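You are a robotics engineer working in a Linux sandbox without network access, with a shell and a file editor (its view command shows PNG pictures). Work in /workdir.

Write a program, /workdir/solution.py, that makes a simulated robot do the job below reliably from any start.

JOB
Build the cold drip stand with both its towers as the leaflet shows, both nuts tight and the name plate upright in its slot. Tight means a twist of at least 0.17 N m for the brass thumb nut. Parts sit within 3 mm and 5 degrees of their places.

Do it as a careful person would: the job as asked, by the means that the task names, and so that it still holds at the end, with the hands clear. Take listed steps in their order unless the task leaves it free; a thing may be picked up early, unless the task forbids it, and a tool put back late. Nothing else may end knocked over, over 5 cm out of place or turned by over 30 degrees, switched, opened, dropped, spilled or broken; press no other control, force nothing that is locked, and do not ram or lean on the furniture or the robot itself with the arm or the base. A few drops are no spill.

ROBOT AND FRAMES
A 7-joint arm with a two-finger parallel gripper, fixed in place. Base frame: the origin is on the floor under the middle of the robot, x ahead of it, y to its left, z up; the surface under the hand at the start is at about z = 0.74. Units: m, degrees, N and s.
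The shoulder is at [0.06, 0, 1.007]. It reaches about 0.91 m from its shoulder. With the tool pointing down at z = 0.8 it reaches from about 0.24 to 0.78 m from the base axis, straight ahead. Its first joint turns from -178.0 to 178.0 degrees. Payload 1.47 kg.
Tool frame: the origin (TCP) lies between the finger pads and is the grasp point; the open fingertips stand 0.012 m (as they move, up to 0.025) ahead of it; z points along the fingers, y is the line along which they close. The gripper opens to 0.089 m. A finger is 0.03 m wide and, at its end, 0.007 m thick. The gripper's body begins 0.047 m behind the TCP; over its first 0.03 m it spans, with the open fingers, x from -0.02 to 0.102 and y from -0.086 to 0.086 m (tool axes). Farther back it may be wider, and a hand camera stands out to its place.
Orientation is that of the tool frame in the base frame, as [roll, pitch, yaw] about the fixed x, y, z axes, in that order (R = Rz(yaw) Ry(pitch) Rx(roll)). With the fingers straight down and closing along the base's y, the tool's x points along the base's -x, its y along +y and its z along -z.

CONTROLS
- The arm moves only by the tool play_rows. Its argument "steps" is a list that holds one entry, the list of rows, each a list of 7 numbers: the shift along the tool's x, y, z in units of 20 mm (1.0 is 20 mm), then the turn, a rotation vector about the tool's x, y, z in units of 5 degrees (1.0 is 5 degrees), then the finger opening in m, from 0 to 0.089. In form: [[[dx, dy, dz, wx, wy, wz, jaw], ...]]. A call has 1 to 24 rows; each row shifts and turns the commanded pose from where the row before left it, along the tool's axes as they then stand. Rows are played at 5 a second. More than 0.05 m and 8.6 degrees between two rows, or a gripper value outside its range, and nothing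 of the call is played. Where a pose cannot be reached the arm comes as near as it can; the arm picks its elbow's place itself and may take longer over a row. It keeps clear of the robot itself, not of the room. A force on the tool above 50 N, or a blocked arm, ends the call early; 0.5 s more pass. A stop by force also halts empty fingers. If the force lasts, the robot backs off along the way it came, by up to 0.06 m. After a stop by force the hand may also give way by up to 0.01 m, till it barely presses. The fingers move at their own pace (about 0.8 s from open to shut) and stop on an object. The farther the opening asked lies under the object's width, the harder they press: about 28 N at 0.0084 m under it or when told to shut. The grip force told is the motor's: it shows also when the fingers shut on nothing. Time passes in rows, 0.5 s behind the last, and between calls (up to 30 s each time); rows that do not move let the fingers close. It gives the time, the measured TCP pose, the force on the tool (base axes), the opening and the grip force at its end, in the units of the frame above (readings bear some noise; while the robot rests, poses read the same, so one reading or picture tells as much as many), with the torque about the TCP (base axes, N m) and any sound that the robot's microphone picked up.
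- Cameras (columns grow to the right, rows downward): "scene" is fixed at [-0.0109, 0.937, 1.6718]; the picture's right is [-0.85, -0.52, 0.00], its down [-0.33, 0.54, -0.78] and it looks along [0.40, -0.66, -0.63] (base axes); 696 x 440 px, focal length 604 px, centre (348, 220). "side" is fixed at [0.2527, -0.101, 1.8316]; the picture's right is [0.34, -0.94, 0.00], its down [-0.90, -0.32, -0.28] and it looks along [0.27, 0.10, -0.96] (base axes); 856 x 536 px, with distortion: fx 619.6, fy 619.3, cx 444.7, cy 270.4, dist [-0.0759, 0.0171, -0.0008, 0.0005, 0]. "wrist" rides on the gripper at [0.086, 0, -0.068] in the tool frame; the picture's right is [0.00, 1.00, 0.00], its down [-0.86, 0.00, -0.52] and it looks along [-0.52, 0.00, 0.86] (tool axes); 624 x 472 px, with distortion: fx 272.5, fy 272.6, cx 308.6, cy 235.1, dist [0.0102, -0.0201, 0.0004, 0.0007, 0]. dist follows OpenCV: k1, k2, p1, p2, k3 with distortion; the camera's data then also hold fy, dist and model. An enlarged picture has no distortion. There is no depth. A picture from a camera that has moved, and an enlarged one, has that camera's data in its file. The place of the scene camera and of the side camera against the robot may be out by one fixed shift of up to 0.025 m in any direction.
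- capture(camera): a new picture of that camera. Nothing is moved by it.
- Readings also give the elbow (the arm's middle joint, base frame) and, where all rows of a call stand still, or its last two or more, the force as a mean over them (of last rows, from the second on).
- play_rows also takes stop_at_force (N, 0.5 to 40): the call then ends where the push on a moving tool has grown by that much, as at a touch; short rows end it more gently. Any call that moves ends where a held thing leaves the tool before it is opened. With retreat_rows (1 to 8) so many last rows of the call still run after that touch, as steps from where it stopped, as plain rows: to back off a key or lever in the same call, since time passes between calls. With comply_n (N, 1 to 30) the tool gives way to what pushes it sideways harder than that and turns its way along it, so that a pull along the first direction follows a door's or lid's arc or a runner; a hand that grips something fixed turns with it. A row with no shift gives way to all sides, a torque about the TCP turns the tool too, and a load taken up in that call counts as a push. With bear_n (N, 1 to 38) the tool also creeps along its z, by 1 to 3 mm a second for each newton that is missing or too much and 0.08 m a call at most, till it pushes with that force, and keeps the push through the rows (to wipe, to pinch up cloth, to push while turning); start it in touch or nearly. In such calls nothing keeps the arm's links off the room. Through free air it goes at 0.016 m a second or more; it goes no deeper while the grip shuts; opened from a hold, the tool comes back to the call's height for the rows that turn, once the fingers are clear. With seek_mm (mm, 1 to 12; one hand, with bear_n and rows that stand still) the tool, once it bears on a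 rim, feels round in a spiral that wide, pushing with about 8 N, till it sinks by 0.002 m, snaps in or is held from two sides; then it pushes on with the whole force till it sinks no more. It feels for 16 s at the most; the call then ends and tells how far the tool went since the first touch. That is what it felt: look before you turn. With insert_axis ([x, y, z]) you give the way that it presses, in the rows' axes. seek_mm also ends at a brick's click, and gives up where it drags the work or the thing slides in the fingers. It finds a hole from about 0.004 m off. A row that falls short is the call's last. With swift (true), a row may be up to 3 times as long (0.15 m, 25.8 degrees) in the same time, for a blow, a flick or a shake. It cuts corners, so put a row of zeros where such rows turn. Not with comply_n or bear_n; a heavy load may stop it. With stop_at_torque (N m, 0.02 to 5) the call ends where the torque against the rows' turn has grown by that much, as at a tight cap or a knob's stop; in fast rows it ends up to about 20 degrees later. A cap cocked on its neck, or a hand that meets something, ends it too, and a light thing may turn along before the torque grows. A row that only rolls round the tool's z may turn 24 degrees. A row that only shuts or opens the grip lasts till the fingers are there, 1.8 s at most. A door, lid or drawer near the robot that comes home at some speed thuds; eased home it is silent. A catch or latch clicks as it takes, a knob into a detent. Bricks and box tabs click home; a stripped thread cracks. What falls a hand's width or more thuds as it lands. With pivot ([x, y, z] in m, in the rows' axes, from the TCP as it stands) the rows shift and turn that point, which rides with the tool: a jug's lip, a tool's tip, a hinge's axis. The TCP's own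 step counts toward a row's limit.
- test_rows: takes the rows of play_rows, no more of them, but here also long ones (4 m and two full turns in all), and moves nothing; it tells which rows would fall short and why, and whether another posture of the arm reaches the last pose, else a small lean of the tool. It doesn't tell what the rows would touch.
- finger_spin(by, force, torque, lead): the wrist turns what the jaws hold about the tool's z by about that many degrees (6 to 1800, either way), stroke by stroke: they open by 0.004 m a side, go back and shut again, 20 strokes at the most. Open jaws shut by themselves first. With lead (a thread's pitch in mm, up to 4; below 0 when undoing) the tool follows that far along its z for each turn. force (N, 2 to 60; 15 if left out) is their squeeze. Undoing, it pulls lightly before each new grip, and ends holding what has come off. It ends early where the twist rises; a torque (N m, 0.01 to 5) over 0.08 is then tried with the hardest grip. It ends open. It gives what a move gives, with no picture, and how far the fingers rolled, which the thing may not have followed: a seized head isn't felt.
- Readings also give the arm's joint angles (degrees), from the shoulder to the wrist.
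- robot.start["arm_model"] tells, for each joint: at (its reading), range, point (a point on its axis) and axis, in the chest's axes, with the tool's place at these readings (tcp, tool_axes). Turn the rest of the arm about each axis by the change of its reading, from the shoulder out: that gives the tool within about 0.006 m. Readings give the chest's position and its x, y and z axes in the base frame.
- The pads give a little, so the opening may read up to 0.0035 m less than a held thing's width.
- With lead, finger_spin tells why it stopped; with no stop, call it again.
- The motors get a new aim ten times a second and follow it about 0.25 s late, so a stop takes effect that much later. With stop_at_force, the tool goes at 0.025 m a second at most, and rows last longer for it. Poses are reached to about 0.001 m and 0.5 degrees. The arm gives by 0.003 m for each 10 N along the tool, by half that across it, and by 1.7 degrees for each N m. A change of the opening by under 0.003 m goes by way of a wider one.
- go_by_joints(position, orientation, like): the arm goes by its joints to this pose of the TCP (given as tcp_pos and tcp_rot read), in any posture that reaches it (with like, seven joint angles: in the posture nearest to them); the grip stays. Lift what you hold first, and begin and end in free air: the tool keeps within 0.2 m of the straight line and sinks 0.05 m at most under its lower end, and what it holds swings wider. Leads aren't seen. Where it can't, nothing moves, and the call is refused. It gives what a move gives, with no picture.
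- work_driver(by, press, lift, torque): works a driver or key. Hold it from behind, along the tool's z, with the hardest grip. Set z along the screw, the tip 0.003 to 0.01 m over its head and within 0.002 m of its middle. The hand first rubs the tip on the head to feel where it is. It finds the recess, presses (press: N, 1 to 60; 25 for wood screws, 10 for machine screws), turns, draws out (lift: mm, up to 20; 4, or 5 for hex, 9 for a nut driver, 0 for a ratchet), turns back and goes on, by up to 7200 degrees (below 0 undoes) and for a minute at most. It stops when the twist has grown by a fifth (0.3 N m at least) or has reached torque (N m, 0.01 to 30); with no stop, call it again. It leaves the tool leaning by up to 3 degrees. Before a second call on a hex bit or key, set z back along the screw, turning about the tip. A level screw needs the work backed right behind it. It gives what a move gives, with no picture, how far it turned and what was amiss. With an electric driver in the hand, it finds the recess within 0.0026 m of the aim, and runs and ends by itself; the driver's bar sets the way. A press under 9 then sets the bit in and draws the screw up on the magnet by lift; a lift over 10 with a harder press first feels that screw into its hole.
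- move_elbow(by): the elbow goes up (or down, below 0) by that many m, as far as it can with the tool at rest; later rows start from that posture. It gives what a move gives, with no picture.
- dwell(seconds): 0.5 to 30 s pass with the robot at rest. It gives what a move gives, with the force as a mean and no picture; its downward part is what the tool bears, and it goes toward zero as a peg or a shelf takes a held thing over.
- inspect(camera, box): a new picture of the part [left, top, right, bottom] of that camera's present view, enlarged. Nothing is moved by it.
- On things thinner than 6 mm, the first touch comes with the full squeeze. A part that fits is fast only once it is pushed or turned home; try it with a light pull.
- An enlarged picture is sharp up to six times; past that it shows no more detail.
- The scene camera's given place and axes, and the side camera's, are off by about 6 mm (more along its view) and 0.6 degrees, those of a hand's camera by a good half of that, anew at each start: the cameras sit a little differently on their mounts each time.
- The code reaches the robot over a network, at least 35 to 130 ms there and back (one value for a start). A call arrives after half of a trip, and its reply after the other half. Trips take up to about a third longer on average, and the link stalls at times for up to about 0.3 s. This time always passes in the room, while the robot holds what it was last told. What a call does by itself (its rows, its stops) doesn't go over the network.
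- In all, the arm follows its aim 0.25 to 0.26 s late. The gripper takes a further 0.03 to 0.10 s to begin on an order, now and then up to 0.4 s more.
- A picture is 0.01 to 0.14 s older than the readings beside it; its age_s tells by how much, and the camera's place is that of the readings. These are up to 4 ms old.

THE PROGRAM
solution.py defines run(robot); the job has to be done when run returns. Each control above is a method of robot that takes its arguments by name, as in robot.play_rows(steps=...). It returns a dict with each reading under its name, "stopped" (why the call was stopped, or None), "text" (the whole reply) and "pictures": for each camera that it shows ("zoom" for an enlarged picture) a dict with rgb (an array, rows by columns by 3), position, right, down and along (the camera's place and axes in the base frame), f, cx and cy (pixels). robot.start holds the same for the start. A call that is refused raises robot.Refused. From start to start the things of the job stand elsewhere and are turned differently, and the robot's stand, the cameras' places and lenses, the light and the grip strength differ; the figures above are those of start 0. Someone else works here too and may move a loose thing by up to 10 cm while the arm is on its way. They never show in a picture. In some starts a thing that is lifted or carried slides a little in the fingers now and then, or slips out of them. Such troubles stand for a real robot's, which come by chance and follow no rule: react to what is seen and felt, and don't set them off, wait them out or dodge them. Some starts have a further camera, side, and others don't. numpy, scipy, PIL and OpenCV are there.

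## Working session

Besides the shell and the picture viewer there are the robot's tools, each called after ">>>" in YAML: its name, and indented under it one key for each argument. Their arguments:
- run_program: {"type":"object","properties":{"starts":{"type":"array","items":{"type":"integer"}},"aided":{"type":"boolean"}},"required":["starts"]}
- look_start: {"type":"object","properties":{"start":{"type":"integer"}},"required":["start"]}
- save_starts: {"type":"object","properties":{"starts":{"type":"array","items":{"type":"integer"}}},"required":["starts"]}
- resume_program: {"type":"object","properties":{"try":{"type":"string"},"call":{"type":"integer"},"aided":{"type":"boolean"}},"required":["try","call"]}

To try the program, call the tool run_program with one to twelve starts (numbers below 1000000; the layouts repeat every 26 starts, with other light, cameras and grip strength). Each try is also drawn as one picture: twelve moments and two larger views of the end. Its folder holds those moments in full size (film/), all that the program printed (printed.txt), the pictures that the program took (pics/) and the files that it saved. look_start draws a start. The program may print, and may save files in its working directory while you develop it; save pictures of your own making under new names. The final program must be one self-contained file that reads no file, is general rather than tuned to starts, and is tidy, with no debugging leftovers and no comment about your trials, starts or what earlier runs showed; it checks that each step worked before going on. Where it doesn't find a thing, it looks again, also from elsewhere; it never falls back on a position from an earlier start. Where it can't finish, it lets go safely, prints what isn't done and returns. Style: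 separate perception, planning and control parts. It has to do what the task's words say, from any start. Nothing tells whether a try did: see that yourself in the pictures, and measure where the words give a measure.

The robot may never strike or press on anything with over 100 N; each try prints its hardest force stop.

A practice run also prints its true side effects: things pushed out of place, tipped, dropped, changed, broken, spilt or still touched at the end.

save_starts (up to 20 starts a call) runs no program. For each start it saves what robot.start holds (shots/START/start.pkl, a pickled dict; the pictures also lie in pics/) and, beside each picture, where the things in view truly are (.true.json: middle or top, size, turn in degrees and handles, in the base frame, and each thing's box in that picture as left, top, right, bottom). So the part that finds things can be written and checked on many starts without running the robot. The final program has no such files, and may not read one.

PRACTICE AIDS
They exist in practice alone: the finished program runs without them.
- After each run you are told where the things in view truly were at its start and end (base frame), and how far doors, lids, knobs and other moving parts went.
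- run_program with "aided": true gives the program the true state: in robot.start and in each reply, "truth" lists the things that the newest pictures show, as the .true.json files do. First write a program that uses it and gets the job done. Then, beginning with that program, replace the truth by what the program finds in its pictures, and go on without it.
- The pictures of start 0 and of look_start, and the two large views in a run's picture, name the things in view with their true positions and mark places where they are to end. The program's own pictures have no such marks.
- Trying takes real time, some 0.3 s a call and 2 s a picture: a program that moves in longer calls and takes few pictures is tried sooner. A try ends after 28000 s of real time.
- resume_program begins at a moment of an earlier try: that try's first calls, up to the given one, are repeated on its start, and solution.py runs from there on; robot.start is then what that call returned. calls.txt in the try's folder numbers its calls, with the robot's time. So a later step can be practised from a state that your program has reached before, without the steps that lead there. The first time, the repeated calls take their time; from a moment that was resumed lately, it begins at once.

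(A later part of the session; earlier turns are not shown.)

```bash
cd /workdir; cat src/e_job.py
```

```text
# ======================================================================================
# The job
# ======================================================================================

SURVEY_OFFSETS = (0.0, 0.10, -0.10)
STACKED = (GLASS, BASKET, VALVE, TANK, LID)
HOVER = 0.022           # from a held part's foot down to what it goes into, while it is looked at
SEATED = 0.0025         # how far over its seat a part may come to rest
TIGHT = 0.17
MISHAPS_PER_STEP = 6


class Job:
    def __init__(self, robot):
        self.arm = Arm(robot)
        self.scene = Scene(*find_table(robot.start["pictures"]["scene"]))
        self.off_centre = {}    # for each tower, how far its topmost part sits from its axis
        self.doubted = []       # poses of parts that a close look didn't bear out

    # ---- Moving

    def go_to(self, goal, floor=None):
        arm = self.arm
        if arm.has_strayed():
            way = polar(arm.pose)
            aloft = Polar(np.clip(way.distance, 0.4, 0.5), way.bearing, way.twist).at(TABLE_Z + 0.40)
            with suppress(Shortfall):
                self.follow_route(aloft, floor)
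            if arm.pose[2, 3] > aloft[2, 3] - 0.06:
                arm.straighten()
        self.follow_route(goal, floor)

    def follow_route(self, goal, floor):
        scene, arm = self.scene, self.arm
        if scene.stand is None:
            legs = route(None, arm.aim.pose, goal, arm.hand, TABLE_Z + 0.32)
        else:
            legs = route(Room(scene), arm.aim.pose, goal, arm.hand, floor or travel_floor(scene, arm.hand))
        if legs is None:
            raise Mishap("there is no clear way for the arm")
        arm.travel(legs)

    # ---- Looking round

    def views_from(self, poses, box):
        self.arm.release(WIDEST)
        views = []
        for pose in poses:
            self.go_to(pose, TABLE_Z + 0.17)
            views.append(self.arm.look(box))
        return views

    def close_views(self, site):
        return self.views_from(close_poses(self.scene, site), SURVEY_BOX)

    def place_stand(self, survey):
        """Finds table, leaflet and stand in the survey, and tells whether that worked.

        The stand is then measured from close by, and while it is bare the camera is calibrated on it.
        """
        scene, mount = self.scene, self.arm.mount
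        if scene.leaflet is None:
            scene.table, scene.table_size = TableMap(survey, scene.table, np.add(scene.table_size, 0.1)).table()
            scene.leaflet = TableMap(survey, scene.table, scene.table_size).leaflet()
        stand = None if scene.leaflet is None else find_stand(map_of(survey, scene), scene)
        if stand is not None:
            scene.stand = fit_stand(survey, replace(scene, stand=stand), mount)
            scene.stand = fit_stand(survey + self.close_views(scene.stand[:3, 3]), scene, mount)
            print('stand', scene.stand[:2, 3] * 1000, yaw_of(scene.stand), 'mount', self.arm.mount.error * 1000)  # DEV
        return stand is not None

    def examine(self, site):
        """Looks at a site from three sides, and notes a missing part that is there in any attitude."""
        scene = self.scene
        views, found = self.close_views(site), []
        area = TableMap([view.without(scene.known(), scene.leaflet) for view in views],
                        frame((*site[:2], TABLE_Z)), (0.16, 0.16))
        for kind in set(scene.missing()):
            middles = [middle for middle in area.patches(scene, kind, 1) if np.hypot(*(middle - site)[:2]) > 0.012]
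            found += [identify(views, scene, kind, middle) for middle in [site] + middles]
        score, part = best_of(found)
        if score > 0.43:
            scene.loose.append(part)

    def examine_seat(self):
        """Notes the part whose turn it is if it has come to rest on the stand."""
        kind, seat = self.scene.left_to_do()[0]
        pose = self.scene.seat_pose(kind, seat)
        part = find_landed(self.close_views(pose[:3, 3]), kind, pose)
        if part is not None:
            self.scene.loose.append(part)

    def find_missing(self, survey, earlier):
        """Adds the upright parts in the survey, and examines newcomers, poor matches and odd patches."""
        scene = self.scene
        found = find_parts(map_of(survey, scene), scene)
        scene.loose += found
        for part, score in found.items():
            stayed = any(other.kind is part.kind and apart(other.pose, part.pose) < 0.004 for other in earlier)
            print('    found', part.kind.name, (part.pose[:2, 3] * 1000).round(), '%.2f' % score, stayed)  # DEV
            if score < 0.5 or (earlier and not stayed):
                scene.loose.remove(part)
                self.examine(part.middle)
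        if earlier and scene.left_to_do()[0][0] in scene.missing() and not scene.landed(*scene.left_to_do()[0]):
            self.examine_seat()
        for kind in set(scene.missing()):
            views = [view.without(scene.known()) for view in survey]
            for site in map_of(views, scene).patches(scene, kind, scene.missing().count(kind) + 1):
                if kind in scene.missing() and all(part.gap_to(site) > 0 for part in scene.loose):
                    self.examine(site)
            site = site_on_boards(survey, scene, kind) if earlier and kind in scene.missing() else None
            if site is not None:
                self.examine(site)

    def take_stock(self):
        """Finds leaflet, stand and loose parts, with further rounds of views while anything is missing."""
        scene, survey, placed = self.scene, [], False
        earlier = list(scene.loose)
        for offset in SURVEY_OFFSETS:
            survey += self.views_from(survey_poses(scene, offset), SURVEY_BOX)
            if not placed:
                placed = self.place_stand(survey)
                scene.loose = [] if placed else scene.loose
            if placed:
                self.find_missing(survey, earlier)
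                print('stock', len(scene.loose), 'missing', [kind.name for kind in scene.missing()])  # DEV
                if not scene.missing():
                    return
        if not placed:
            raise Mishap("the stand's base wasn't found")

    # ---- Picking and setting down

    def approach(self, part, grasp):
        self.arm.jaw = self.arm.hand.opening = grasp.opening
        self.go_to(grasp.lookout(part))

    def take(self, part, grasp):
        """Goes down from the lookout and grips a part."""
        arm, name, tool = self.arm, part.kind.name, grasp.tool(part)
        arm.play(line(arm.aim.pose, raised(grasp.lookout(part), 0.006 - LOOK_AHEAD), 0.01))
        if arm.feel_toward(tool, 6) and arm.pose[2, 3] > tool[2, 3] + 0.002:
            raise Mishap(f"the fingers met something beside the {name}")
        if not arm.grip(grasp.width):
            raise Mishap(f"the fingers didn't get hold of the {name}")
        self.scene.loose.remove(part)
        arm.hand = grasp.taken(part, arm.pose)

    def pick(self, part, grasp):
        """Looks at a part from close by, grips it and lifts it."""
        self.approach(part, grasp)
        found_again = any(apart(pose, part.pose) < 0.004 for pose in self.doubted)
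        pose = locate(self.arm.look(CLOSE_BOX), part, 2 if found_again else 1)
        if pose is None:
            self.doubted.append(part.pose)
            raise Mishap(f"the {part.kind.name} isn't where it was")
        part.pose = pose
        self.take(part, grasp)
        self.arm.rise((grasp.lookout(part) - grasp.tool(part))[2, 3])
        self.arm.check_hold()

    def set_down(self, release):
        """Lowers the held part onto the table by touch and lets it go."""
        arm = self.arm
        self.go_to(raised(release, 0.025))
        arm.feel_toward(raised(release, -0.004), 4)
        arm.check_hold()
        part = arm.held().settled()
        arm.release(arm.hand.opening + FINGER_PLAY)
        self.scene.loose.append(part)
        arm.rise_over(part)

    def drag(self, drag):
        """Draws a part along the table under the shut fingers, and looks where it has got to."""
        arm, part = self.arm, drag.part
        print('  drag', part.kind.name, (part.middle * 1000).round(), 'tilt %.0f' % tilt_of(part.pose), np.array(polar(drag.touch)), 'by', drag.shift * 1000)  # DEV
        arm.jaw = arm.hand.opening = 0.0
        self.go_to(raised(drag.touch, LOOK_AHEAD))
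        if arm.feel_toward(raised(drag.touch, -0.007), 3):
            arm.wipe(drag.shift, 4)
        arm.rise_over(part)
        self.scene.loose.remove(part)
        self.examine(part.middle + drag.shift / 2)

    def make(self, move):
        if isinstance(move, Drag):
            return self.drag(move)
        print('  move', move.part.kind.name, (move.part.pose[:3, 3] * 1000).round(), 'tilt %.0f' % tilt_of(move.part.pose), np.array(polar(move.grasp.tool(move.part))), '->', np.array(polar(move.release)))  # DEV
        self.pick(move.part, move.grasp)
        self.set_down(move.release)

    def clear_the_way(self):
        """Moves the parts that lie on the stand or that it would shut in."""
        for part in list(self.scene.loose):
            move = plan_move(self.scene, part) if must_make_way(self.scene, part) else None
            if move is not None:
                self.make(move)

    def fetch(self, kind, seat):
        """Picks a part of the kind from above, after standing it up or moving it or a neighbour if need be."""
        scene = self.scene
        for _ in range(8):
            parts = sorted((part for part in scene.loose if part.kind is kind), key=lambda part: apart(part.pose, seat))
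            if not parts:
                raise Mishap(f"no {kind.name} was found")
            for part in parts:
                grasp = best_grasp(scene, part, building_grasps(part), polar(self.arm.pose).twist)
                if grasp is not None:
                    return self.pick(part, grasp)
            move = next(filter(None, (plan_access(scene, part) for part in parts)), None)
            if move is None:
                break
            self.make(move)
        raise Mishap(f"the {kind.name} can't be reached")

    def empty_hand(self, away_from=None):
        """Sets a held part down on a free spot, or takes the empty fingers off what they touch."""
        arm = self.arm
        if arm.hand.kind is None:
            arm.release(arm.opening + RELEASE_PLAY)
            return arm.rise(0.05, 0.005)
        for tilt in (0, 90, 180):
            release = free_spot(self.scene, arm.held(), arm.hand, tilt, away_from)
            if release is not None:
                return self.set_down(release)
        raise Mishap(f"there is no free spot for the {arm.hand.kind.name}")

    # ---- Getting a disc out of a basket

    def tipping_poses(self):
        poses = plan_tipping(self.scene, self.arm.held(), self.arm.hand)
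        if poses is None:
            raise Mishap("there is no room to tip the filter basket over")
        return poses

    def lay_down(self, basket, seat):
        """Lifts a basket off its tower, lays it on its side on the table, and looks how it lies."""
        scene, arm = self.scene, self.arm
        scene.built.remove((BASKET, seat))
        scene.loose.append(basket)
        grasp = grasp_in_place(scene, basket, polar(arm.pose).twist)
        grasp.hold = raised(grasp.hold, 0.0015)
        self.approach(basket, grasp)
        self.take(basket, grasp)
        arm.rise(BASKET.entry - BASKET.seat + 0.005, 0.003)
        self.set_down(raised(self.tipping_poses()[-1], -TIPPING_GAP))
        self.examine(scene.loose.pop().middle)

    def pour_out(self):
        """Turns the lying basket mouth down just above the table, and lays it aside."""
        scene, arm = self.scene, self.arm
        basket = next((part for part in scene.loose if part.kind is BASKET and part.has_fallen), None)
        grasp = basket and pouring_grasp(scene, basket)
        if grasp is None:
            raise Mishap("the filter basket doesn't lie where it can be turned over")
        self.pick(basket, grasp)
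        poses = self.tipping_poses()
        self.go_to(poses[0])
        arm.travel([poses, [poses[-1]] * 6])
        self.empty_hand(away_from=arm.held())

    def free_disc(self, seat):
        """If a disc lies wrongly in the basket, or isn't anywhere else, empties that basket onto the table."""
        scene = self.scene
        basket = Part(BASKET, shifted(scene.seat_pose(BASKET, seat), self.off_centre.get(seat, 0)))
        scene.loose = [part for part in scene.loose if basket.gap_to(part.middle) > 0]
        if DISC in scene.missing():
            self.off_centre.pop(seat, None)
            self.lay_down(basket, seat)
            self.pour_out()
            self.take_stock()

    # ---- Building

    def rest_pose(self, kind, seat):
        """Where a part is lowered to: in line with the part under it, but drawn a little toward the axis."""
        offset = self.off_centre.get(seat, np.zeros(3))
        pull = 0.0 if kind is DISC else min(1.0, 0.0004 / (np.linalg.norm(offset) + 1e-9))
        return shifted(raised(self.scene.seat_pose(kind, seat), kind.let_go), offset * (1 - pull))

    def insert(self, seat):
        """Brings the held part to its seat: a nut onto its thread, and a disc over its ledge."""
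        arm, scene, kind = self.arm, self.scene, self.arm.hand.kind
        rest, entry = self.rest_pose(kind, seat), kind.entry - kind.seat - kind.let_go
        for _ in range(4):
            self.go_to(raised(placement(scene, rest, arm.hand, polar(arm.pose).twist), entry + HOVER))
            view = arm.look(CLOSE_BOX)
            if len(scene.built) < 2 and not shows_base(view.without([arm.held()]), scene):
                raise Mishap("the stand's base isn't where it was")
            arm.hand.hold = hold_in(view, kind, arm.hand.hold)
            arm.line_up(raised(placement(scene, rest, arm.hand, polar(arm.pose).twist), entry + 0.003))
            if self.sink(seat):
                return
        raise Mishap(f"the {kind.name} doesn't go into its place")

    def sink(self, seat):
        """Feels the held part into its seat and tells whether it went in; if not, it is drawn out again."""
        kind = self.arm.hand.kind
        rest, entry = self.rest_pose(kind, seat), kind.entry - kind.seat - kind.let_go
        short = self.lower(rest)
        if SEATED < short < entry + SEATED and kind is not DISC:
            self.arm.seek()
            short = self.lower(rest)
        if -0.0035 - kind.let_go < short < SEATED:
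            return True
        self.arm.rise(entry + HOVER - short, 0.003)
        return False

    def lower(self, rest):
        """Lowers the held part as long as it gives way, and tells how far it stays over the rest pose."""
        arm, kind = self.arm, self.arm.hand.kind
        beyond, force = {DISC: (0.0, 3), COLUMN: (0.005, 10)}.get(kind, (0.005, 5))
        short = arm.held().pose[2, 3] - rest[2, 3]
        while True:
            arm.feel_toward(raised(arm.pose, -short - beyond), force)
            arm.check_hold()
            before, short = short, arm.held().pose[2, 3] - rest[2, 3]
            print('    short %.1f' % (short * 1000), ((arm.held().pose - rest)[:2, 3] * 1000).round(1))  # DEV
            if short < SEATED or before - short < 0.007:
                return short

    def centre(self, seat):
        """Slides the seated part, within its play, onto the axis of its tower."""
        arm = self.arm
        for _ in range(2):
            offset = (self.scene.seat_pose(arm.hand.kind, seat) - arm.held().pose)[:3, 3] * (1, 1, 0)
            if np.linalg.norm(offset) > 0.0007:
                arm.feel_toward(shifted(arm.pose, offset), 3)
        print('    centred', ((arm.held().pose - self.scene.seat_pose(arm.hand.kind, seat))[:3, 3] * 1000).round(1))  # DEV

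    def tighten(self, seat):
        """Spins the held nut down, then grips it anew and twists it until the wrist feels that it is tight."""
        arm, nut = self.arm, Part(NUT, self.scene.seat_pose(NUT, seat))
        if DEV_SKIP: return arm.release(NUT.width + RELEASE_PLAY)  # DEV
        tool = top_grasp(NUT, polar(nut.pose).bearing + 30 - yaw_of(nut.pose)).tool(nut)
        taken = 0.0
        for _ in range(4):
            if taken < TIGHT / 2:
                arm.spin_nut()
            arm.play(line(arm.aim.pose, raised(tool, 0.003), 0.01))
            arm.feel_toward(tool, 6)
            taken = arm.twist_nut() if arm.grip(NUT.width) else 0.0
            arm.release(NUT.width + RELEASE_PLAY)
            if taken > TIGHT + 0.01:
                return
        raise Mishap("the thumb nut doesn't get tight")

    def press_disc(self, seat):
        """Presses the disc flat onto its ledge with the shut fingers, and checks its height."""
        arm, disc = self.arm, Part(DISC, self.scene.seat_pose(DISC, seat))
        arm.rise(0.015)
        arm.set_jaw(0)
        tool = arm.hand.above(arm.aim.pose, disc.top)
        for force in (4, 8):
            arm.feel_toward(raised(tool, -0.004), force)
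            print('    disc %.1f' % ((arm.pose - tool)[2, 3] * 1000))  # DEV
            if abs(arm.pose[2, 3] - tool[2, 3]) < SEATED:
                return
        raise Mishap("the spreader disc doesn't lie flat")

    def check_seat(self, kind, seat):
        """Looks at a part that was just put in its place, and notes how it sits."""
        arm, part = self.arm, Part(kind, self.scene.seat_pose(kind, seat))
        arm.rise_over(part)
        found = pose_near(arm.look(CLOSE_BOX), kind, part.pose)
        if DEV_SKIP and kind is NUT: return  # DEV
        if found is None or tilt_of(found) > 5 or (kind is not DISC and apart(found, part.pose) > 0.003):
            raise Mishap(f"the {kind.name} doesn't sit in its place")
        if kind in STACKED:
            self.off_centre[seat] = (found - part.pose)[:3, 3] * (1, 1, 0)

    def reseat(self, part, seat):
        """Takes hold of a part that rests on the stand and works it into its seat; a disc is left to be pressed."""
        grasp = grasp_in_place(self.scene, part, polar(self.arm.pose).twist)
        if part.kind is DISC:
            self.scene.loose.remove(part)
            return self.approach(Part(DISC, self.scene.seat_pose(DISC, seat)), grasp)
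        self.approach(part, grasp)
        self.take(part, grasp)
        if not self.sink(seat):
            self.insert(seat)

    def install(self, kind, seat):
        landed = self.scene.landed(kind, seat)
        if landed is None:
            self.fetch(kind, self.scene.seat_pose(kind, seat))
            self.insert(seat)
        else:
            self.reseat(landed, seat)
        if kind in STACKED:
            self.centre(seat)
        if kind is NUT:
            self.tighten(seat)
        else:
            self.arm.release(kind.width + RELEASE_PLAY)
        if kind is DISC:
            self.press_disc(seat)
        self.check_seat(kind, seat)
        self.scene.built.append((kind, seat))

    def build(self):
        """Works through the leaflet, and after each mishap takes stock anew."""
        scene, mishaps = self.scene, Counter()
        while scene.left_to_do():
            try:
                if mishaps:
                    self.empty_hand()
                self.take_stock()
                kind, seat = scene.left_to_do()[0]
                if kind is DISC and mishaps[kind, seat] in (2, 4):
                    self.free_disc(seat)
                self.clear_the_way()
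                while scene.left_to_do():
                    self.install(*scene.left_to_do()[0])
            except Mishap as mishap:
                step = scene.left_to_do()[0]
                mishaps[step] += 1
                if mishaps[step] == MISHAPS_PER_STEP:
                    raise
                print(f"Looking again: {mishap}.")
                dev_mishap(self, step, mishap)  # DEV

    def withdraw(self):
        self.empty_hand()
        self.go_to(Polar(0.33, polar(self.scene.table).bearing).at(TABLE_Z + 0.38))


def run(robot):
    job = Job(robot)
    for stage in (job.build, job.withdraw):
        try:
            stage()
        except Exception as reason:
            if not isinstance(reason, Mishap): import traceback; traceback.print_exc(file=sys.stdout)  # DEV
            print(f"Stopped: {reason}.")
    left = job.scene.left_to_do()
    print("Not done: " + ", ".join(kind.name for kind, _ in left) if left else "The stand is built.")
    print('=' * 2100)  # DEV
```

```bash
cd /workdir; sed -n 219,315p src/b_perception.py; sed -n 395,413p src/b_perception.py; sed -n 508,553p src/b_perception.py
```

```text
def agreement(views, outline, pose, shifts=np.zeros((1, 3)), least_shown=0.3):
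    """How well the pictures show an outline at a pose, up to 1, for each shift of the pose.

    For a full score, the shares of the outline that are in the views have to add up to the least shown.
    """
    total, count, least = 0, 0, 1
    for view in views:
        points, pixels, normals, shown = view.trace(outline, pose, shifts[:, None])
        vectors = sample(view.edges, pixels)
        x, y = normals.T
        total += ((vectors[..., 0] * (x * x - y * y) + vectors[..., 1] * 2 * x * y) * shown).sum(1)
        count, least = count + shown.sum(1), max(least, least_shown * len(points))
    return total / np.maximum(count, least)


def best_of(found):
    """The pair with the highest score."""
    return max(found, key=lambda item: item[0], default=(0, None))


def best_shift(views, outline, pose, search, step):
    """The score and the pose at which the outline agrees best, within a level search distance."""
    steps = spaced(-search, search, step)
    shifts = lattice(steps, steps, [0])
    scores = agreement(views, outline, pose, shifts)
    return scores.max(), shifted(pose, shifts[scores.argmax()])


def colours_at(views, points, pose):
    """Red, blue and light of the points that show, as log ratios against the table's colour."""
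    found = [np.zeros((0, 3))]
    for view in views:
        pixels = view.project(carried(pose, points))
        shown = sample(view.free, pixels) > 0.99
        if shown.mean() > 0.3:
            found.append(sample(view.colours, pixels)[shown] - view.table_colour)
    red, green, blue = np.concatenate(found).T
    return np.stack([red - green, blue - green, green], 1)


def colour_misfit(views, kind, pose):
    """How far the colours at a pose, glare aside, are from those of the kind; about 1 is usual for it."""
    misfits = []
    for points, red, blue, light in kind.colours:
        seen = colours_at(views, points, pose)
        glare = seen[:, 2] > light + 0.45
        seen = seen[~glare] if 4 * glare.sum() < 3 * len(seen) else seen
        hue_spread = 0.03 + 0.2 * np.hypot(red, blue)
        misfits.append(np.linalg.norm((np.median(seen, 0) - (red, blue, light)) / (hue_spread, hue_spread, 0.3))
                       if len(seen) else 9.0)
    return np.mean(misfits)


def refine(views, outline, arrange, spread, reaches):
    """Fits the values that arrange turns into a pose, so that the outline lies on edges in the views.

    The values start at zero, and spread tells how far they are expected to stray from it.
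    """
    def nearest_edges(view, pose, reach):
        points, pixels, normals, shown = view.trace(outline, pose)
        scale = view.focal / np.linalg.norm(pose[:3, 3] - view.camera()[0])
        offsets = spaced(-1, 1, 0.04) * max(2.0, reach * scale)
        line = pixels[:, None] + normals[:, None] * offsets[:, None]
        step = 0.6 * normals[:, None]
        slope = np.linalg.norm(sample(view.colours, line + step) - sample(view.colours, line - step), axis=2)
        strength = np.sqrt(slope) * (1 - 0.5 * (offsets / offsets[-1]) ** 2)
        peak = (slope >= np.roll(slope, 1, 1)) & (slope > np.roll(slope, -1, 1))
        peak[:, [0, -1]] = False
        pick = np.arange(len(points)), (strength * peak).argmax(1)
        keep = shown & peak[pick] & (slope[pick] > FAINT_EDGE)
        return points[keep], line[pick][keep], normals[keep] / max(1.0, reach * scale / 4)

    values = np.zeros(len(spread))
    for reach in reaches:
        targets = [nearest_edges(view, arrange(values * spread), reach) for view in views]

        def misfit(trial):
            pose = arrange(trial * spread)
            errors = np.concatenate([((view.project(carried(pose, points)) - pixels) * normals).sum(1)
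                                     for view, (points, pixels, normals) in zip(views, targets)])
            return np.r_[np.arcsinh(2 * errors) / 2, trial]

        values = least_squares(misfit, values, x_scale="jac", max_nfev=12).x
    return arrange(values * spread)


def settle(views, outline, kind, pose, search):
    """The best pose within the search distance of a pose, at the same height and tilt."""
    pose = best_shift(views, outline, pose, search, 0.0007)[1]
    turns = not kind.is_round or Part(kind, pose).has_fallen
    attitude = shifted(pose, -pose[:3, 3])
    return refine(views, outline, lambda v: frame(pose[:3, 3] + (*v[:2], 0), v[2] * turns) @ attitude,
                  (0.003, 0.003, 3), (0.003, 0.002, 0.001, 0.0007) if turns else (0.001, 0.0007))


    seen, (_, red, blue, _) = colours_at(views, part.kind.surface, part.pose), part.kind.colours[0]
    return np.hypot(*(np.median(seen, 0)[:2] - (red, blue))) / (0.05 + 0.2 * np.hypot(red, blue)) if len(seen) else 9.0


def fit_freely(views, kind, pose):
    """The score and the part for a rough pose that is fitted with no tilt or height held."""
    middle = frame((0, 0, kind.height / 2))

    def arrange(values):
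        turn = frame((0, 0, 0), 0 if kind.is_round else values[5], *values[3:5])
        return shifted(pose @ middle @ turn @ np.linalg.inv(middle), values[:3])

    part = Part(kind, refine(views, kind.contour, arrange, (0.003, 0.003, 0.001, 5, 5, 5),
                             (0.003, 0.002, 0.0015, 0.001)))
    sunk = max(0.0, TABLE_Z - 0.0015 - part.bottom)
    doubt = 40 * sunk + 0.04 * max(0.0, hue_misfit(views, part) ** 2 - 1)
    return agreement(views, kind.contour, part.pose, least_shown=1.5)[0] - doubt, part


    top = shifted(seat, part.pose[:3, 3] - seat[:3, 3] + kind.height * (part.pose[:3, 2] - UP))
    return Part(kind, top) if tilt_of(part.pose) < 6 and kind is not SHELF else part


def locate(view, part, leeway=1):
    """The exact pose of a part in a close view, or None if it isn't about where it was.

    With a leeway over 1, a poorer match will do.
    """
    kind = part.kind
    outline = kind.contour if part.has_fallen else kind.outline
    pose = settle([view], outline, kind, part.pose, 0.008)
    score = agreement([view], outline, pose)[0]
    misfit = 0.0 if part.has_fallen else colour_misfit([view], kind, pose)
    print('    locate', kind.name, (pose[:2, 3] * 1000).round(1), 'shift %.1f score %.2f colour %.1f' % (apart(pose, part.pose) * 1000, score, misfit))  # DEV
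    least_score, most_misfit = 0.3 if part.has_fallen else kind.least_score, 4 if score < 0.8 else 8
    return pose if score > least_score / leeway and misfit < most_misfit * leeway else None


def hold_in(view, kind, hold):
    """The pose of a held part in the tool frame. It may have slid down and swung since it was gripped."""
    pivot = frame((0, 0, fingertip(kind.width) - kind.bite / 2))
    offsets = lattice(spaced(-0.0015, 0.0015, 0.0003), [0], spaced(-0.004, kind.bite, 0.0004))
    doubts = 0.08 * (offsets[:, 0] / 0.001) ** 2 + 0.05 * np.minimum(np.abs(offsets[:, 2]) / 0.001, 1)
    found = []
    for pitch in spaced(-15, 15, 2.5):
        swung = pivot @ frame(pitch=pitch) @ np.linalg.inv(pivot) @ hold
        scores = agreement([view], kind.outline, view.tool @ swung, offsets @ view.tool[:3, :3].T)
        scores -= doubts + 0.15 * (pitch != 0)
        found.append((scores.max(), shifted(swung, offsets[scores.argmax()])))
    score, pose = best_of(found)
    print('    hold %.2f' % score, ((pose - hold)[:3, 3] * 1000).round(1), 'pitch %.1f' % turn_between(hold, pose)[1])  # DEV
    return pose


def pose_near(view, kind, seat):
    """The pose of a part that sits within a few mm of its seat, or None if it isn't seen there."""
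    level = settle([view], kind.outline, kind, seat, 0.004)
    pivot = frame((0, 0, kind.height))
    pose = refine([view], kind.outline, lambda v: level @ pivot @ frame(v[:3], 0, *v[3:]) @ np.linalg.inv(pivot),
                  (0.002, 0.002, 0.001, 1, 1), (0.0007, 0.0005))
    scores = [agreement([view], kind.outline, fit)[0] for fit in (level, pose)]
    print('    seat', kind.name, ((np.linalg.inv(seat) @ level)[:2, 3] * 1000).round(1), 'free', ((np.linalg.inv(seat) @ pose)[:3, 3] * 1000).round(1), 'tilt %.1f scores %.2f %.2f' % (tilt_of(pose), *scores))  # DEV
    if max(scores) < 0.4:
        return None
    return level if scores[0] > scores[1] - 0.15 else pose
```

```bash
cd /workdir; cat dev/lib.py; ls runs | tail -22; ls runs/040_start23 | head -20
```

```text
import glob,pickle,json,time,sys
exec(''.join(open(f).read() for f in sorted(glob.glob('/workdir/src/[a-e]_*.py'))))
np.set_printoptions(suppress=True,precision=2,linewidth=190)
def mkview(s,mount):
    r=s['tcp_rot']; return View(s,frame(s['tcp_pos'],r[2],r[1],r[0]),s.get('width',.089),mount)
NAMES=dict(carafe=CARAFE,column=COLUMN,glass=GLASS,basket=BASKET,disc=DISC,valve=VALVE,tank=TANK,lid=LID)
def truth(st): return [(NAMES[t['name'].split()[-1]],frame((*t['centre'][:2],.74))) for t in json.load(open(f'/workdir/shots/{st%26}/pics/000_side.true.json'))['things']]
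def start(st): return pickle.load(open(f'/workdir/shots/{st}/start.pkl','rb'))
def draw(view,rgb,items,scale=1):
    im=cv2.resize(rgb,None,fx=scale,fy=scale,interpolation=cv2.INTER_CUBIC) if scale!=1 else rgb.copy()
    for edges,pose,col in items:
        _,px,_,sh=view.trace(edges,pose)
        for u in px[sh]: cv2.circle(im,tuple(np.int32(((u+.5)*scale-.5)*16)),14,col,-1,cv2.LINE_AA,4)
    return im
def sheet(ims,cols,name='a',w=None):
    w=w or ims[0].shape[1]; h=int(w*ims[0].shape[0]/ims[0].shape[1]); ims=[cv2.resize(i,(w,h),interpolation=cv2.INTER_AREA) for i in ims]
    ims+=[ims[0]*0]*(-len(ims)%cols)
    cv2.imwrite(f'/workdir/pics/{name}.png',np.vstack([np.hstack(ims[i:i+cols]) for i in range(0,len(ims),cols)])[...,::-1])
def shots(run):
    out=[]
    with open(f'/workdir/runs/{run}/shots.pk','rb') as f:
        while True:
            try: s=pickle.load(f)
            except EOFError: break
            s['rgb']=cv2.imdecode(s['png'],1)[...,::-1].copy(); out.append(s)
    return out
def vw(s,mount=None): return View(s,s['tool'],s['width'],mount or Mount(s['mount']))
KINDS={k.name:k for k in LEAFLET_ORDER}
def state(run,n):
    d=pickle.load(open(f'/workdir/runs/{run}/state_{n}.pkl','rb'))
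    return Scene(d['table'], d['size'], d['stand'], d['leaflet'], [Part(KINDS[n], p) for n, p in d['loose']], [(KINDS[n], q) for n, q in d['built']])
FIX={'015_start1':[-1.87,2.7,1.48,-3.08,5.49,7.14,-2.02],'015_start3':[1.07,1.39,1.97,3.04,0.05,-0.7,-0.12],'015_start4':[1.42,0.1,-1.58,0.27,0.17,0.18,-1.03],'015_start5':[0.89,3.27,4.95,-0.06,-0.55,-1.06,-0.06],'015_start6':[-0.9,0.97,4.65,4.71,1.01,1.79,0.53],'015_start7':[2.83,-2.68,-4.19,-1.37,0.22,2.98,0.45]}
import io,contextlib
def quiet(f,*a,**k):
    b=io.StringIO()
    with contextlib.redirect_stdout(b): r=f(*a,**k)
    return r,b.getvalue().strip()
def plan_view(sc,tools=(),name=None,scale=800):
    T=np.linalg.inv(sc.table); im=np.full((int(.8*scale),int(1.35*scale),3),255,np.uint8)
    px=lambda p:np.int32((carried(T,p)[...,:2]*(1,-1)+(.675,.4))*scale)
    h=np.array(sc.table_size)/2; cv2.polylines(im,[px(carried(sc.table,[(-h[0],-h[1],0),(h[0],-h[1],0),(h[0],h[1],0),(-h[0],h[1],0)]))],True,(0,120,0))
    for p in sc.known():
        cv2.polylines(im,[cv2.convexHull(px(p.points))],True,(0,0,0)); cv2.putText(im,p.kind.name.split()[-1][:6],tuple(px(p.middle)-(15,0)),0,.35,(0,0,200))
    cv2.polylines(im,[cv2.convexHull(px(carried(sc.leaflet,LEAFLET_SURFACE)))],True,(150,150,150))
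    for tool,o in tools:
        for b in list(finger_boxes(o))+list(PALM_BOXES):
            for pts in np.split(corners([b]),2): cv2.polylines(im,[cv2.convexHull(px(carried(tool,pts)))],True,(255,0,0))
    if name: cv2.imwrite(f'/workdir/pics/{name}.png',im[...,::-1])
    return im
def pv(s):
    v=View.__new__(View); v.tool=s['tool']; v.mount=Mount(s['mount']); v.axes=np.stack([s['right'],s['down'],s['along']],1); v.focal=s['f']; v.centre=np.array([s['cx'],s['cy']]); return v
def crops(run,p,n=3,half=.07,lo=0,hi=None):
    S=shots(run); c=[]
    for i,s in list(enumerate(S))[lo:hi]:
        v=pv(s); u=v.project(np.array(p)); h,w=s['rgb'].shape[:2]; sc=v.focal/np.linalg.norm(v.camera()[0]-p)
        if 30<u[0]<w-30 and 30<u[1]<h*.8: c.append((sc+i*.5,i,u,sc))
    out=[]
    for _,i,u,sc in sorted(c,key=lambda x:-x[0])[:n]:
        im=cv2.resize(cv2.getRectSubPix(S[i]['rgb'],(int(2*half*sc),)*2,tuple(map(float,u))),(300,300),interpolation=cv2.INTER_CUBIC); cv2.putText(im,'%s #%d'%(run[9:],i),(4,16),0,.5,(255,255,0)); out.append(im)
    return out+[np.zeros((300,300,3),np.uint8)]*(n-len(out))
def last_truth(run,name):
    for s in shots(run)[::-1]:
        t=[(x['centre'],x['tilt']) for x in s['truth'] or [] if name in x['name']]
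        if len(t)==2: return t
def near(run,line,n=3):
    L=open(f'/workdir/runs/{run}/printed.txt').read().split('\n')[:line]
    return [int(l.split()[1]) for l in L if l.strip().startswith('shot')][-n:]
def faces(run,P,lo,hi,n=2,top=.033):
    c=[]
    for i,s in list(enumerate(shots(run)))[lo:hi]:
        v=pv(s); e=carried(np.linalg.inv(P),v.camera()[0]); g=np.sign(e[1])
        px=v.project(carried(P,[(g*.042,g*.005,-.004),(-g*.042,g*.005,-.004),(g*.042,g*.005,.037),(-g*.042,g*.005,.037)]))
        h,w=s['rgb'].shape[:2]
        if (px>0).all() and (px<(w,h*.85)).all(): c.append((abs(e[1])/np.linalg.norm(e)**2*s['f'],i,s,px))
    out=[]
    for q,i,s,px in sorted(c,key=lambda x:-x[0])[:n]:
        im=cv2.warpPerspective(s['rgb'],cv2.getPerspectiveTransform(px.astype(np.float32),np.float32([(0,195),(400,195),(0,0),(400,0)])),(400,195),flags=cv2.INTER_CUBIC)
        cv2.putText(im,'%s #%d'%(run,i),(4,14),0,.45,(255,0,0)); out.append(im)
    return out+[np.zeros((195,400,3),np.uint8)]*(n-len(out))
import re,os
def cases(run):
    """each examine of a log: kind, reported middle, the three shots, state name, line"""
    out=[];sh=0;m=None
    for l in open(f'/workdir/runs/{run}/printed.txt'):
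        if l.startswith('   shot'): sh=int(l.split()[1])
        if l.startswith('!! mishap'): m=l.split()[2]
        g=re.match(r'    lying (.*?) \[(.*?)\] (.*)',l)
        if g: out.append(dict(run=run,kind=KINDS[g[1]],site=np.array(g[2].split(),float)/1000,shot=sh,m=m,line=g[3]))
    return out

def picviews(run,mount=None,opening=.089):
    """views of a stripped run, by picture number"""
    out={}; mount=mount or Mount()
    class Lazy(dict):
        def __missing__(s,n):
            f='/workdir/runs/%s/pics/%03d_zoom'%(run,n); d=json.load(open(f+'.json')); d['rgb']=cv2.imread(f+'.png')[...,::-1].copy()
            ax=np.stack([d['right'],d['down'],d['along']],1); u,_,vt=np.linalg.svd(ax@CAMERA_AXES.T); T=np.eye(4); T[:3,:3]=u@vt
            T[:3,3]=np.array(d['position'])-T[:3,:3]@CAMERA_AT
            v=View(d,T,opening,mount); v.rgb=d['rgb']; s[n]=v; return v
    nums=sorted(int(f.split('/')[-1][:-9]) for f in glob.glob('/workdir/runs/%s/pics/*_zoom.png'%run))
    return Lazy(),nums,mount
def first_scene(run,st):
    V,nums,mount=picviews(run)
    sc=Scene(*find_table(start(st%26)['pictures']['scene'])); n=len(survey_poses(sc,0.0)); survey=[V[k] for k in nums[:n]]
    sc.table,sc.table_size=TableMap(survey,sc.table,np.add(sc.table_size,0.1)).table()
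    sc.leaflet=TableMap(survey,sc.table,sc.table_size).leaflet()
    sc.stand=find_stand(map_of(survey,sc),sc); sc.stand=fit_stand(survey,sc,mount); sc.stand=fit_stand(survey+[V[k] for k in nums[n:n+3]],sc,mount)
    return V,nums,sc
035_start9
036_start52
037_start54
038_start63
039_start141
039_start142
039_start143
039_start144
039_start146
039_start147
039_start148
039_start149
039_start150
039_start151
039_start152
039_start153
040_start11
040_start14
040_start142
040_start150
040_start23
040_start9
calls.txt
film
film.png
pics
printed.txt
shots.pk
solution.py
state_0.pkl
state_1.pkl
state_10.pkl
state_11.pkl
state_12.pkl
state_13.pkl
state_14.pkl
state_15.pkl
state_16r.pkl
state_17.pkl
state_17r.pkl
state_2.pkl
state_3.pkl
```

```bash
cd /workdir; cat src/d_control.py; grep -n "def placement" -A22 src/c_planning.py; grep -n "def free_spot" -B22 -A25 src/c_planning.py
```

```text
# ======================================================================================
# Control
# ======================================================================================

SURVEY_BOX, CLOSE_BOX = [104, 0, 520, 314], [130, 125, 490, 397]
SQUEEZE = 0.012         # by how much the opening asked lies under a held part's width
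NUT_PITCH_MM, NUT_TORQUE = 1.0, 0.22


class Mishap(Exception):
    """A step didn't work, but may if it is tried again."""


class Shortfall(Mishap):
    """The arm stopped short of where it was going."""


def line(start, goal, step=0.04, turn_step=8.0):
    """Evenly spaced poses after the start, up to the goal."""
    shift, turn = goal[:3, 3] - start[:3, 3], turn_between(start, goal)
    count = int(max(np.linalg.norm(shift) / step, np.linalg.norm(turn) / turn_step)) + 1
    poses = [shifted(start, shift * (i + 1) / count) for i in range(count)]
    for i, pose in enumerate(poses):
        pose[:3, :3] = start[:3, :3] @ Rotation.from_rotvec(turn * (i + 1) / count, degrees=True).as_matrix()
    return poses


class Aim:
    """A Kalman filter for the robot's commanded pose: rows shift it, and readings scatter about it."""
    SCATTER = np.diag([0.001] * 3 + [0.004] * 3) ** 2

    def __init__(self, pose):
        self.pose, self.doubt = pose, 2 * self.SCATTER

    def follow(self, goal, measured):
        x, y, z = goal[:3, 3] - self.pose[:3, 3]
        lever = np.eye(6)
        lever[:3, 3:] = [[0, z, -y], [-z, 0, x], [y, -x, 0]]
        doubt = lever @ self.doubt @ lever.T + 0.02 * self.SCATTER
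        gain = doubt @ np.linalg.inv(doubt + self.SCATTER)
        error = gain @ np.r_[measured[:3, 3] - goal[:3, 3],
                             Rotation.from_matrix(measured[:3, :3] @ goal[:3, :3].T).as_rotvec()]
        self.pose, self.doubt = shifted(goal, error[:3]), doubt - gain @ doubt
        self.pose[:3, :3] = Rotation.from_rotvec(error[3:]).as_matrix() @ goal[:3, :3]

    def halt(self, measured):
        """Takes the measured position as the commanded one, as after a stop on a straight way."""
        self.pose = shifted(self.pose, measured[:3, 3] - self.pose[:3, 3])
        self.doubt[:3, :3] += self.SCATTER[:3, :3]


class Arm:
    def __init__(self, robot):
        self.robot, self.mount = robot, Mount()
        self.hand, self.jaw = Hand(WIDEST), WIDEST
        self.read(robot.start)
        self.aim = Aim(self.pose)

    def read(self, reply):
        self.reply, self.opening = reply, reply["gripper_width"]
        self.pose = frame(reply["tcp_pos"], *reply["tcp_rot"][::-1])

    def look(self, box):
        picture = self.robot.inspect(camera="wrist", box=box)["pictures"]["zoom"]
        dev_shot(self, picture)  # DEV
        return View(picture, self.pose, self.opening, self.mount)

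    def play(self, poses, **options):
        """Moves through the poses, and tells whether the last was reached without a stop."""
        for first in range(0, len(poses), 24):
            batch = poses[first:first + 24]
            rows = [np.r_[(np.linalg.inv(a) @ b)[:3, 3] / 0.02, turn_between(a, b) / 5, self.jaw].tolist()
                    for a, b in zip([self.aim.pose] + batch, batch)]
            self.read(self.robot.play_rows(steps=[rows], **options))
            dev_move(self, batch, options)  # DEV
            if (self.reply["stopped"] or np.linalg.norm(self.pose[:3, 3] - batch[-1][:3, 3]) > 0.008
                    or np.linalg.norm(turn_between(self.pose, batch[-1])) > 4):
                if "stop_at_force" in options:
                    self.aim.halt(self.pose)
                else:
                    self.aim = Aim(self.pose)
                return False
            if first + 24 < len(poses):
                self.aim.pose = batch[-1]
            else:
                self.aim.follow(batch[-1], self.pose)
        return True

    def travel(self, legs):
        """Moves along the legs, with a short rest after each so that no corner is cut."""
        poses = []
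        for leg in legs:
            if len(leg) > 2 or not np.allclose(leg[0], leg[1], atol=0.001):
                poses += [pose for a, b in zip(leg, leg[1:]) for pose in line(a, b)] + [leg[-1]]
        arrived = self.play(poses or [legs[-1][-1]])
        self.check_hold()
        if not arrived:
            raise Shortfall(f"the arm didn't get where it was going ({self.reply['stopped']})")

    def rise(self, height, step=0.015):
        goal = raised(self.aim.pose, height)
        self.play(line(self.aim.pose, goal, step) + [goal])

    def rise_over(self, part):
        """Goes straight up until the hand is clear of a part's top."""
        self.rise(self.hand.above(self.pose, part.top + LOOK_AHEAD)[2, 3] - self.pose[2, 3])

    def feel_toward(self, goal, force):
        """Goes straight from the measured pose to the goal, and tells whether something was touched before it."""
        self.aim = Aim(self.pose)
        return not self.play(line(self.pose, goal, 0.006), stop_at_force=force, comply_n=20)

    def line_up(self, goal):
        """Comes down toward a goal in short steps, until the reading shows no level error."""
        self.play(line(self.aim.pose, raised(goal, 0.009), 0.008))
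        for height in spaced(0.0075, 0, 0.0015):
            self.feel_toward(raised(goal, height), 5)
            if apart(self.pose, goal) < 0.0004:
                break

    def seek(self):
        """Bears down on a rim and feels round until the held part sinks."""
        self.play([self.aim.pose] * 3, bear_n=8, seek_mm=4)
        self.aim = Aim(self.pose)

    def wipe(self, shift, force):
        """Moves level by the shift, and keeps bearing down on what the fingers touch."""
        poses = [self.aim.pose] * 3 + line(self.aim.pose, shifted(self.aim.pose, shift), np.linalg.norm(shift) / 20)
        self.play(poses, bear_n=force, insert_axis=(-UP @ self.pose[:3, :3]).tolist())
        self.aim = Aim(self.pose)

    def has_strayed(self):
        """Whether the wrist has flipped over, or the elbow has swung aside while nothing is held."""
        _, _, swing, _, roll, bend, _ = self.reply["joint angles"]
        return bend < 0 or abs(roll) > 110 or (self.hand.kind is None and abs(swing) > 30)

    def straighten(self):
        """Takes up the usual posture, with the tool where it is."""
        joints, way = self.reply["joint angles"], polar(self.pose)
        with suppress(self.robot.Refused):
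            self.read(self.robot.go_by_joints(position=self.reply["tcp_pos"], orientation=self.reply["tcp_rot"],
                                              like=[way.bearing, joints[1], 0, joints[3], 0, 90, -way.twist]))
            print('    straighten', joints, self.reply['joint angles'], self.reply['t'])  # DEV
            self.aim = Aim(self.pose)

    def set_jaw(self, opening):
        self.jaw = float(np.clip(opening, 0, WIDEST))
        self.play([self.aim.pose])

    def grip(self, width):
        """Shuts the fingers, and tells whether they hold something of that width."""
        self.set_jaw(width - SQUEEZE)
        return -0.004 < self.opening - width < 0.003

    def release(self, opening):
        self.hand = Hand(min(opening, WIDEST))
        self.set_jaw(opening)

    def held(self):
        return Part(self.hand.kind, self.pose @ self.hand.hold)

    def check_hold(self):
        if self.hand.kind is not None and self.opening < self.jaw + 0.003:
            name, self.hand = self.hand.kind.name, Hand(self.jaw)
            raise Mishap(f"the {name} slipped out of the fingers")

    def spin_nut(self):
        """Runs the held nut down its thread until the twist rises. The fingers end open."""
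        self.hand = Hand(NUT.width + RELEASE_PLAY)
        self.jaw = self.hand.opening
        for _ in range(5):
            self.read(self.robot.finger_spin(by=1800, force=15, torque=NUT_TORQUE, lead=NUT_PITCH_MM))
            print('    spin', self.reply['fingers rolled'], self.reply['tcp_pos'], self.reply['tcp_rot'], self.reply['stopped'], self.reply['t'])  # DEV
            if self.reply["stopped"]:
                break
        self.aim = Aim(self.pose)

    def twist_nut(self):
        """Turns the gripped nut in small steps until it is tight, and gives the twist that it took."""
        twists = []
        for _ in range(40):
            self.play([self.aim.pose @ frame(yaw=1.5)])
            twists.append(self.reply["moment"][2])
            if len(twists) >= 3 and np.mean(twists[-3:]) >= NUT_TORQUE:
                break
        print('    twists', twists)  # DEV
        return np.convolve(twists, np.ones(3) / 3, "valid").max()
417:def placement(scene, seat, hand, twist):
418-    """The tool pose that brings the held part to its seat, with the fingers closing across the stand."""
419-    beside = [part for part in scene.built_parts() if apart(part.pose, seat) > 0.001] + scene.loose
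420-    room = Room(replace(scene, built=[], loose=beside))
421-
422-    def cost(tool):
423-        gap, way = room.gap(tool, Hand(hand.kind.width + RELEASE_PLAY)), polar(tool)
424-        return 400 * max(0.0, 0.012 - gap) + abs(way.twist - twist) / 120 + 9 * (abs(way.twist) > MOST_TWIST)
425-
426-    tool = np.linalg.inv(hand.hold)
427-    return min((seat @ frame(yaw=turn - yaw_of(tool)) @ tool for turn in (0, 180)), key=cost)
428-
429-
430-def grasp_in_place(scene, part, twist):
431-    """The grasp of a part on the stand, as if it had just been put there."""
432-    hand = Hand(part.kind.width, part.kind, top_grasp(part.kind, 0).hold)
433-    return Grasp(np.linalg.inv(placement(scene.without(part), part.pose, hand, twist)) @ part.pose, hand.opening)
434-
435-
436-def travel_floor(scene, hand):
437-    """The height at which hand and held part pass over every loose part, wherever it is."""
438-    tallest = max([part.kind.height for part in scene.loose] + [CARAFE.height if hand.kind is None else 0])
439-    return TABLE_Z + tallest + TRAVEL_GAP
274-
275-def open_spots(scene, part, may_roll, away_from=None):
276-    """Spots on the table with space for a part, the nearest and roomiest first."""
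277-    half = np.array(scene.table_size) / 2
278-    spots = carried(scene.table, lattice(spaced(-half[0], half[0], 0.02), spaced(-half[1], half[1], 0.02), [0]))
279-    distances, radius = np.linalg.norm(spots[:, :2] - SHOULDER[:2], axis=1), part.kind.size[1] / 2
280-    space = np.min([other.gap_to(spots) for other in scene.without(part).known()], 0) - radius
281-    nearest, farthest, margin = (0.36, 0.62, 0.07) if may_roll else (0.28, 0.68, 0.03)
282-    usable = scene.on_table(spots, radius + margin) & (distances > nearest) & (distances < farthest) & (space > 0.02)
283-    if away_from is not None:
284-        usable &= away_from.gap_to(spots) > 0.15
285-    costs = (np.linalg.norm(spots - part.middle, axis=1) + 6 * np.maximum(0, 0.055 - space)
286-             + 0.1 * ~scene.on_table(spots, radius + 2 * margin))
287-    return spots[usable][np.argsort(costs[usable])]
288-
289-
290-def lowered_to(spot, hand, twist, lean):
291-    """The tool pose at which the held part is over a spot, and it or the hand touches the table."""
292-    tool = hand.above(tool_pose(spot, polar(frame(spot)).bearing + twist, lean), TABLE_Z)
293-    return shifted(tool, (spot - Part(hand.kind, tool @ hand.hold).middle) * (1, 1, 0))
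294-
295-
296:def free_spot(scene, part, hand, tilt, away_from=None):
297-    """The tool pose at which a part can be let go at a tilt so that it can be picked up in its turn."""
298-    others, kind = scene.without(part), part.kind
299-    upright_lean = np.degrees(np.arctan2(hand.hold[0, 2], -hand.hold[2, 2]))
300-    lean = 0.0 if abs(hand.hold[1, 2]) > 0.9 else upright_lean - np.copysign(tilt, upright_lean)
301-    lowered = lowered_to(part.middle, hand, 0, lean)
302-    if (carried(lowered, corners(PALM_BOXES))[:, 2].min() < TABLE_Z + SET_DOWN_GAP
303-            or Part(kind, lowered @ hand.hold).bottom > TABLE_Z + 0.008):
304-        return None
305-
306-    twist = polar(part.pose @ np.linalg.inv(hand.hold)).twist
307-    twists = np.copysign(90, [twist, -twist]) if part.has_fallen else [twist]
308-    room, later = Room(others), scene_at_turn(others, kind)
309-    for spot in open_spots(scene, part, part.has_fallen, away_from):
310-        for twist in twists:
311-            tool = lowered_to(spot, hand, twist, lean)
312-            moved = Part(kind, tool @ hand.hold).settled()
313-            if (scene.on_table(moved.points, 0.02).all()
314-                    and room.shaft_gap(tool, hand, 0.09, SET_DOWN_GAP) >= SET_DOWN_GAP
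315-                    and all(best_grasp(state, moved, righting_grasps(moved)) for state in (later, others))):
316-                return tool
317-    return None
318-
319-
320-def pouring_grasp(scene, part):
321-    """The grasp of a lying cup with which it can be turned farthest toward mouth down, or None."""
```

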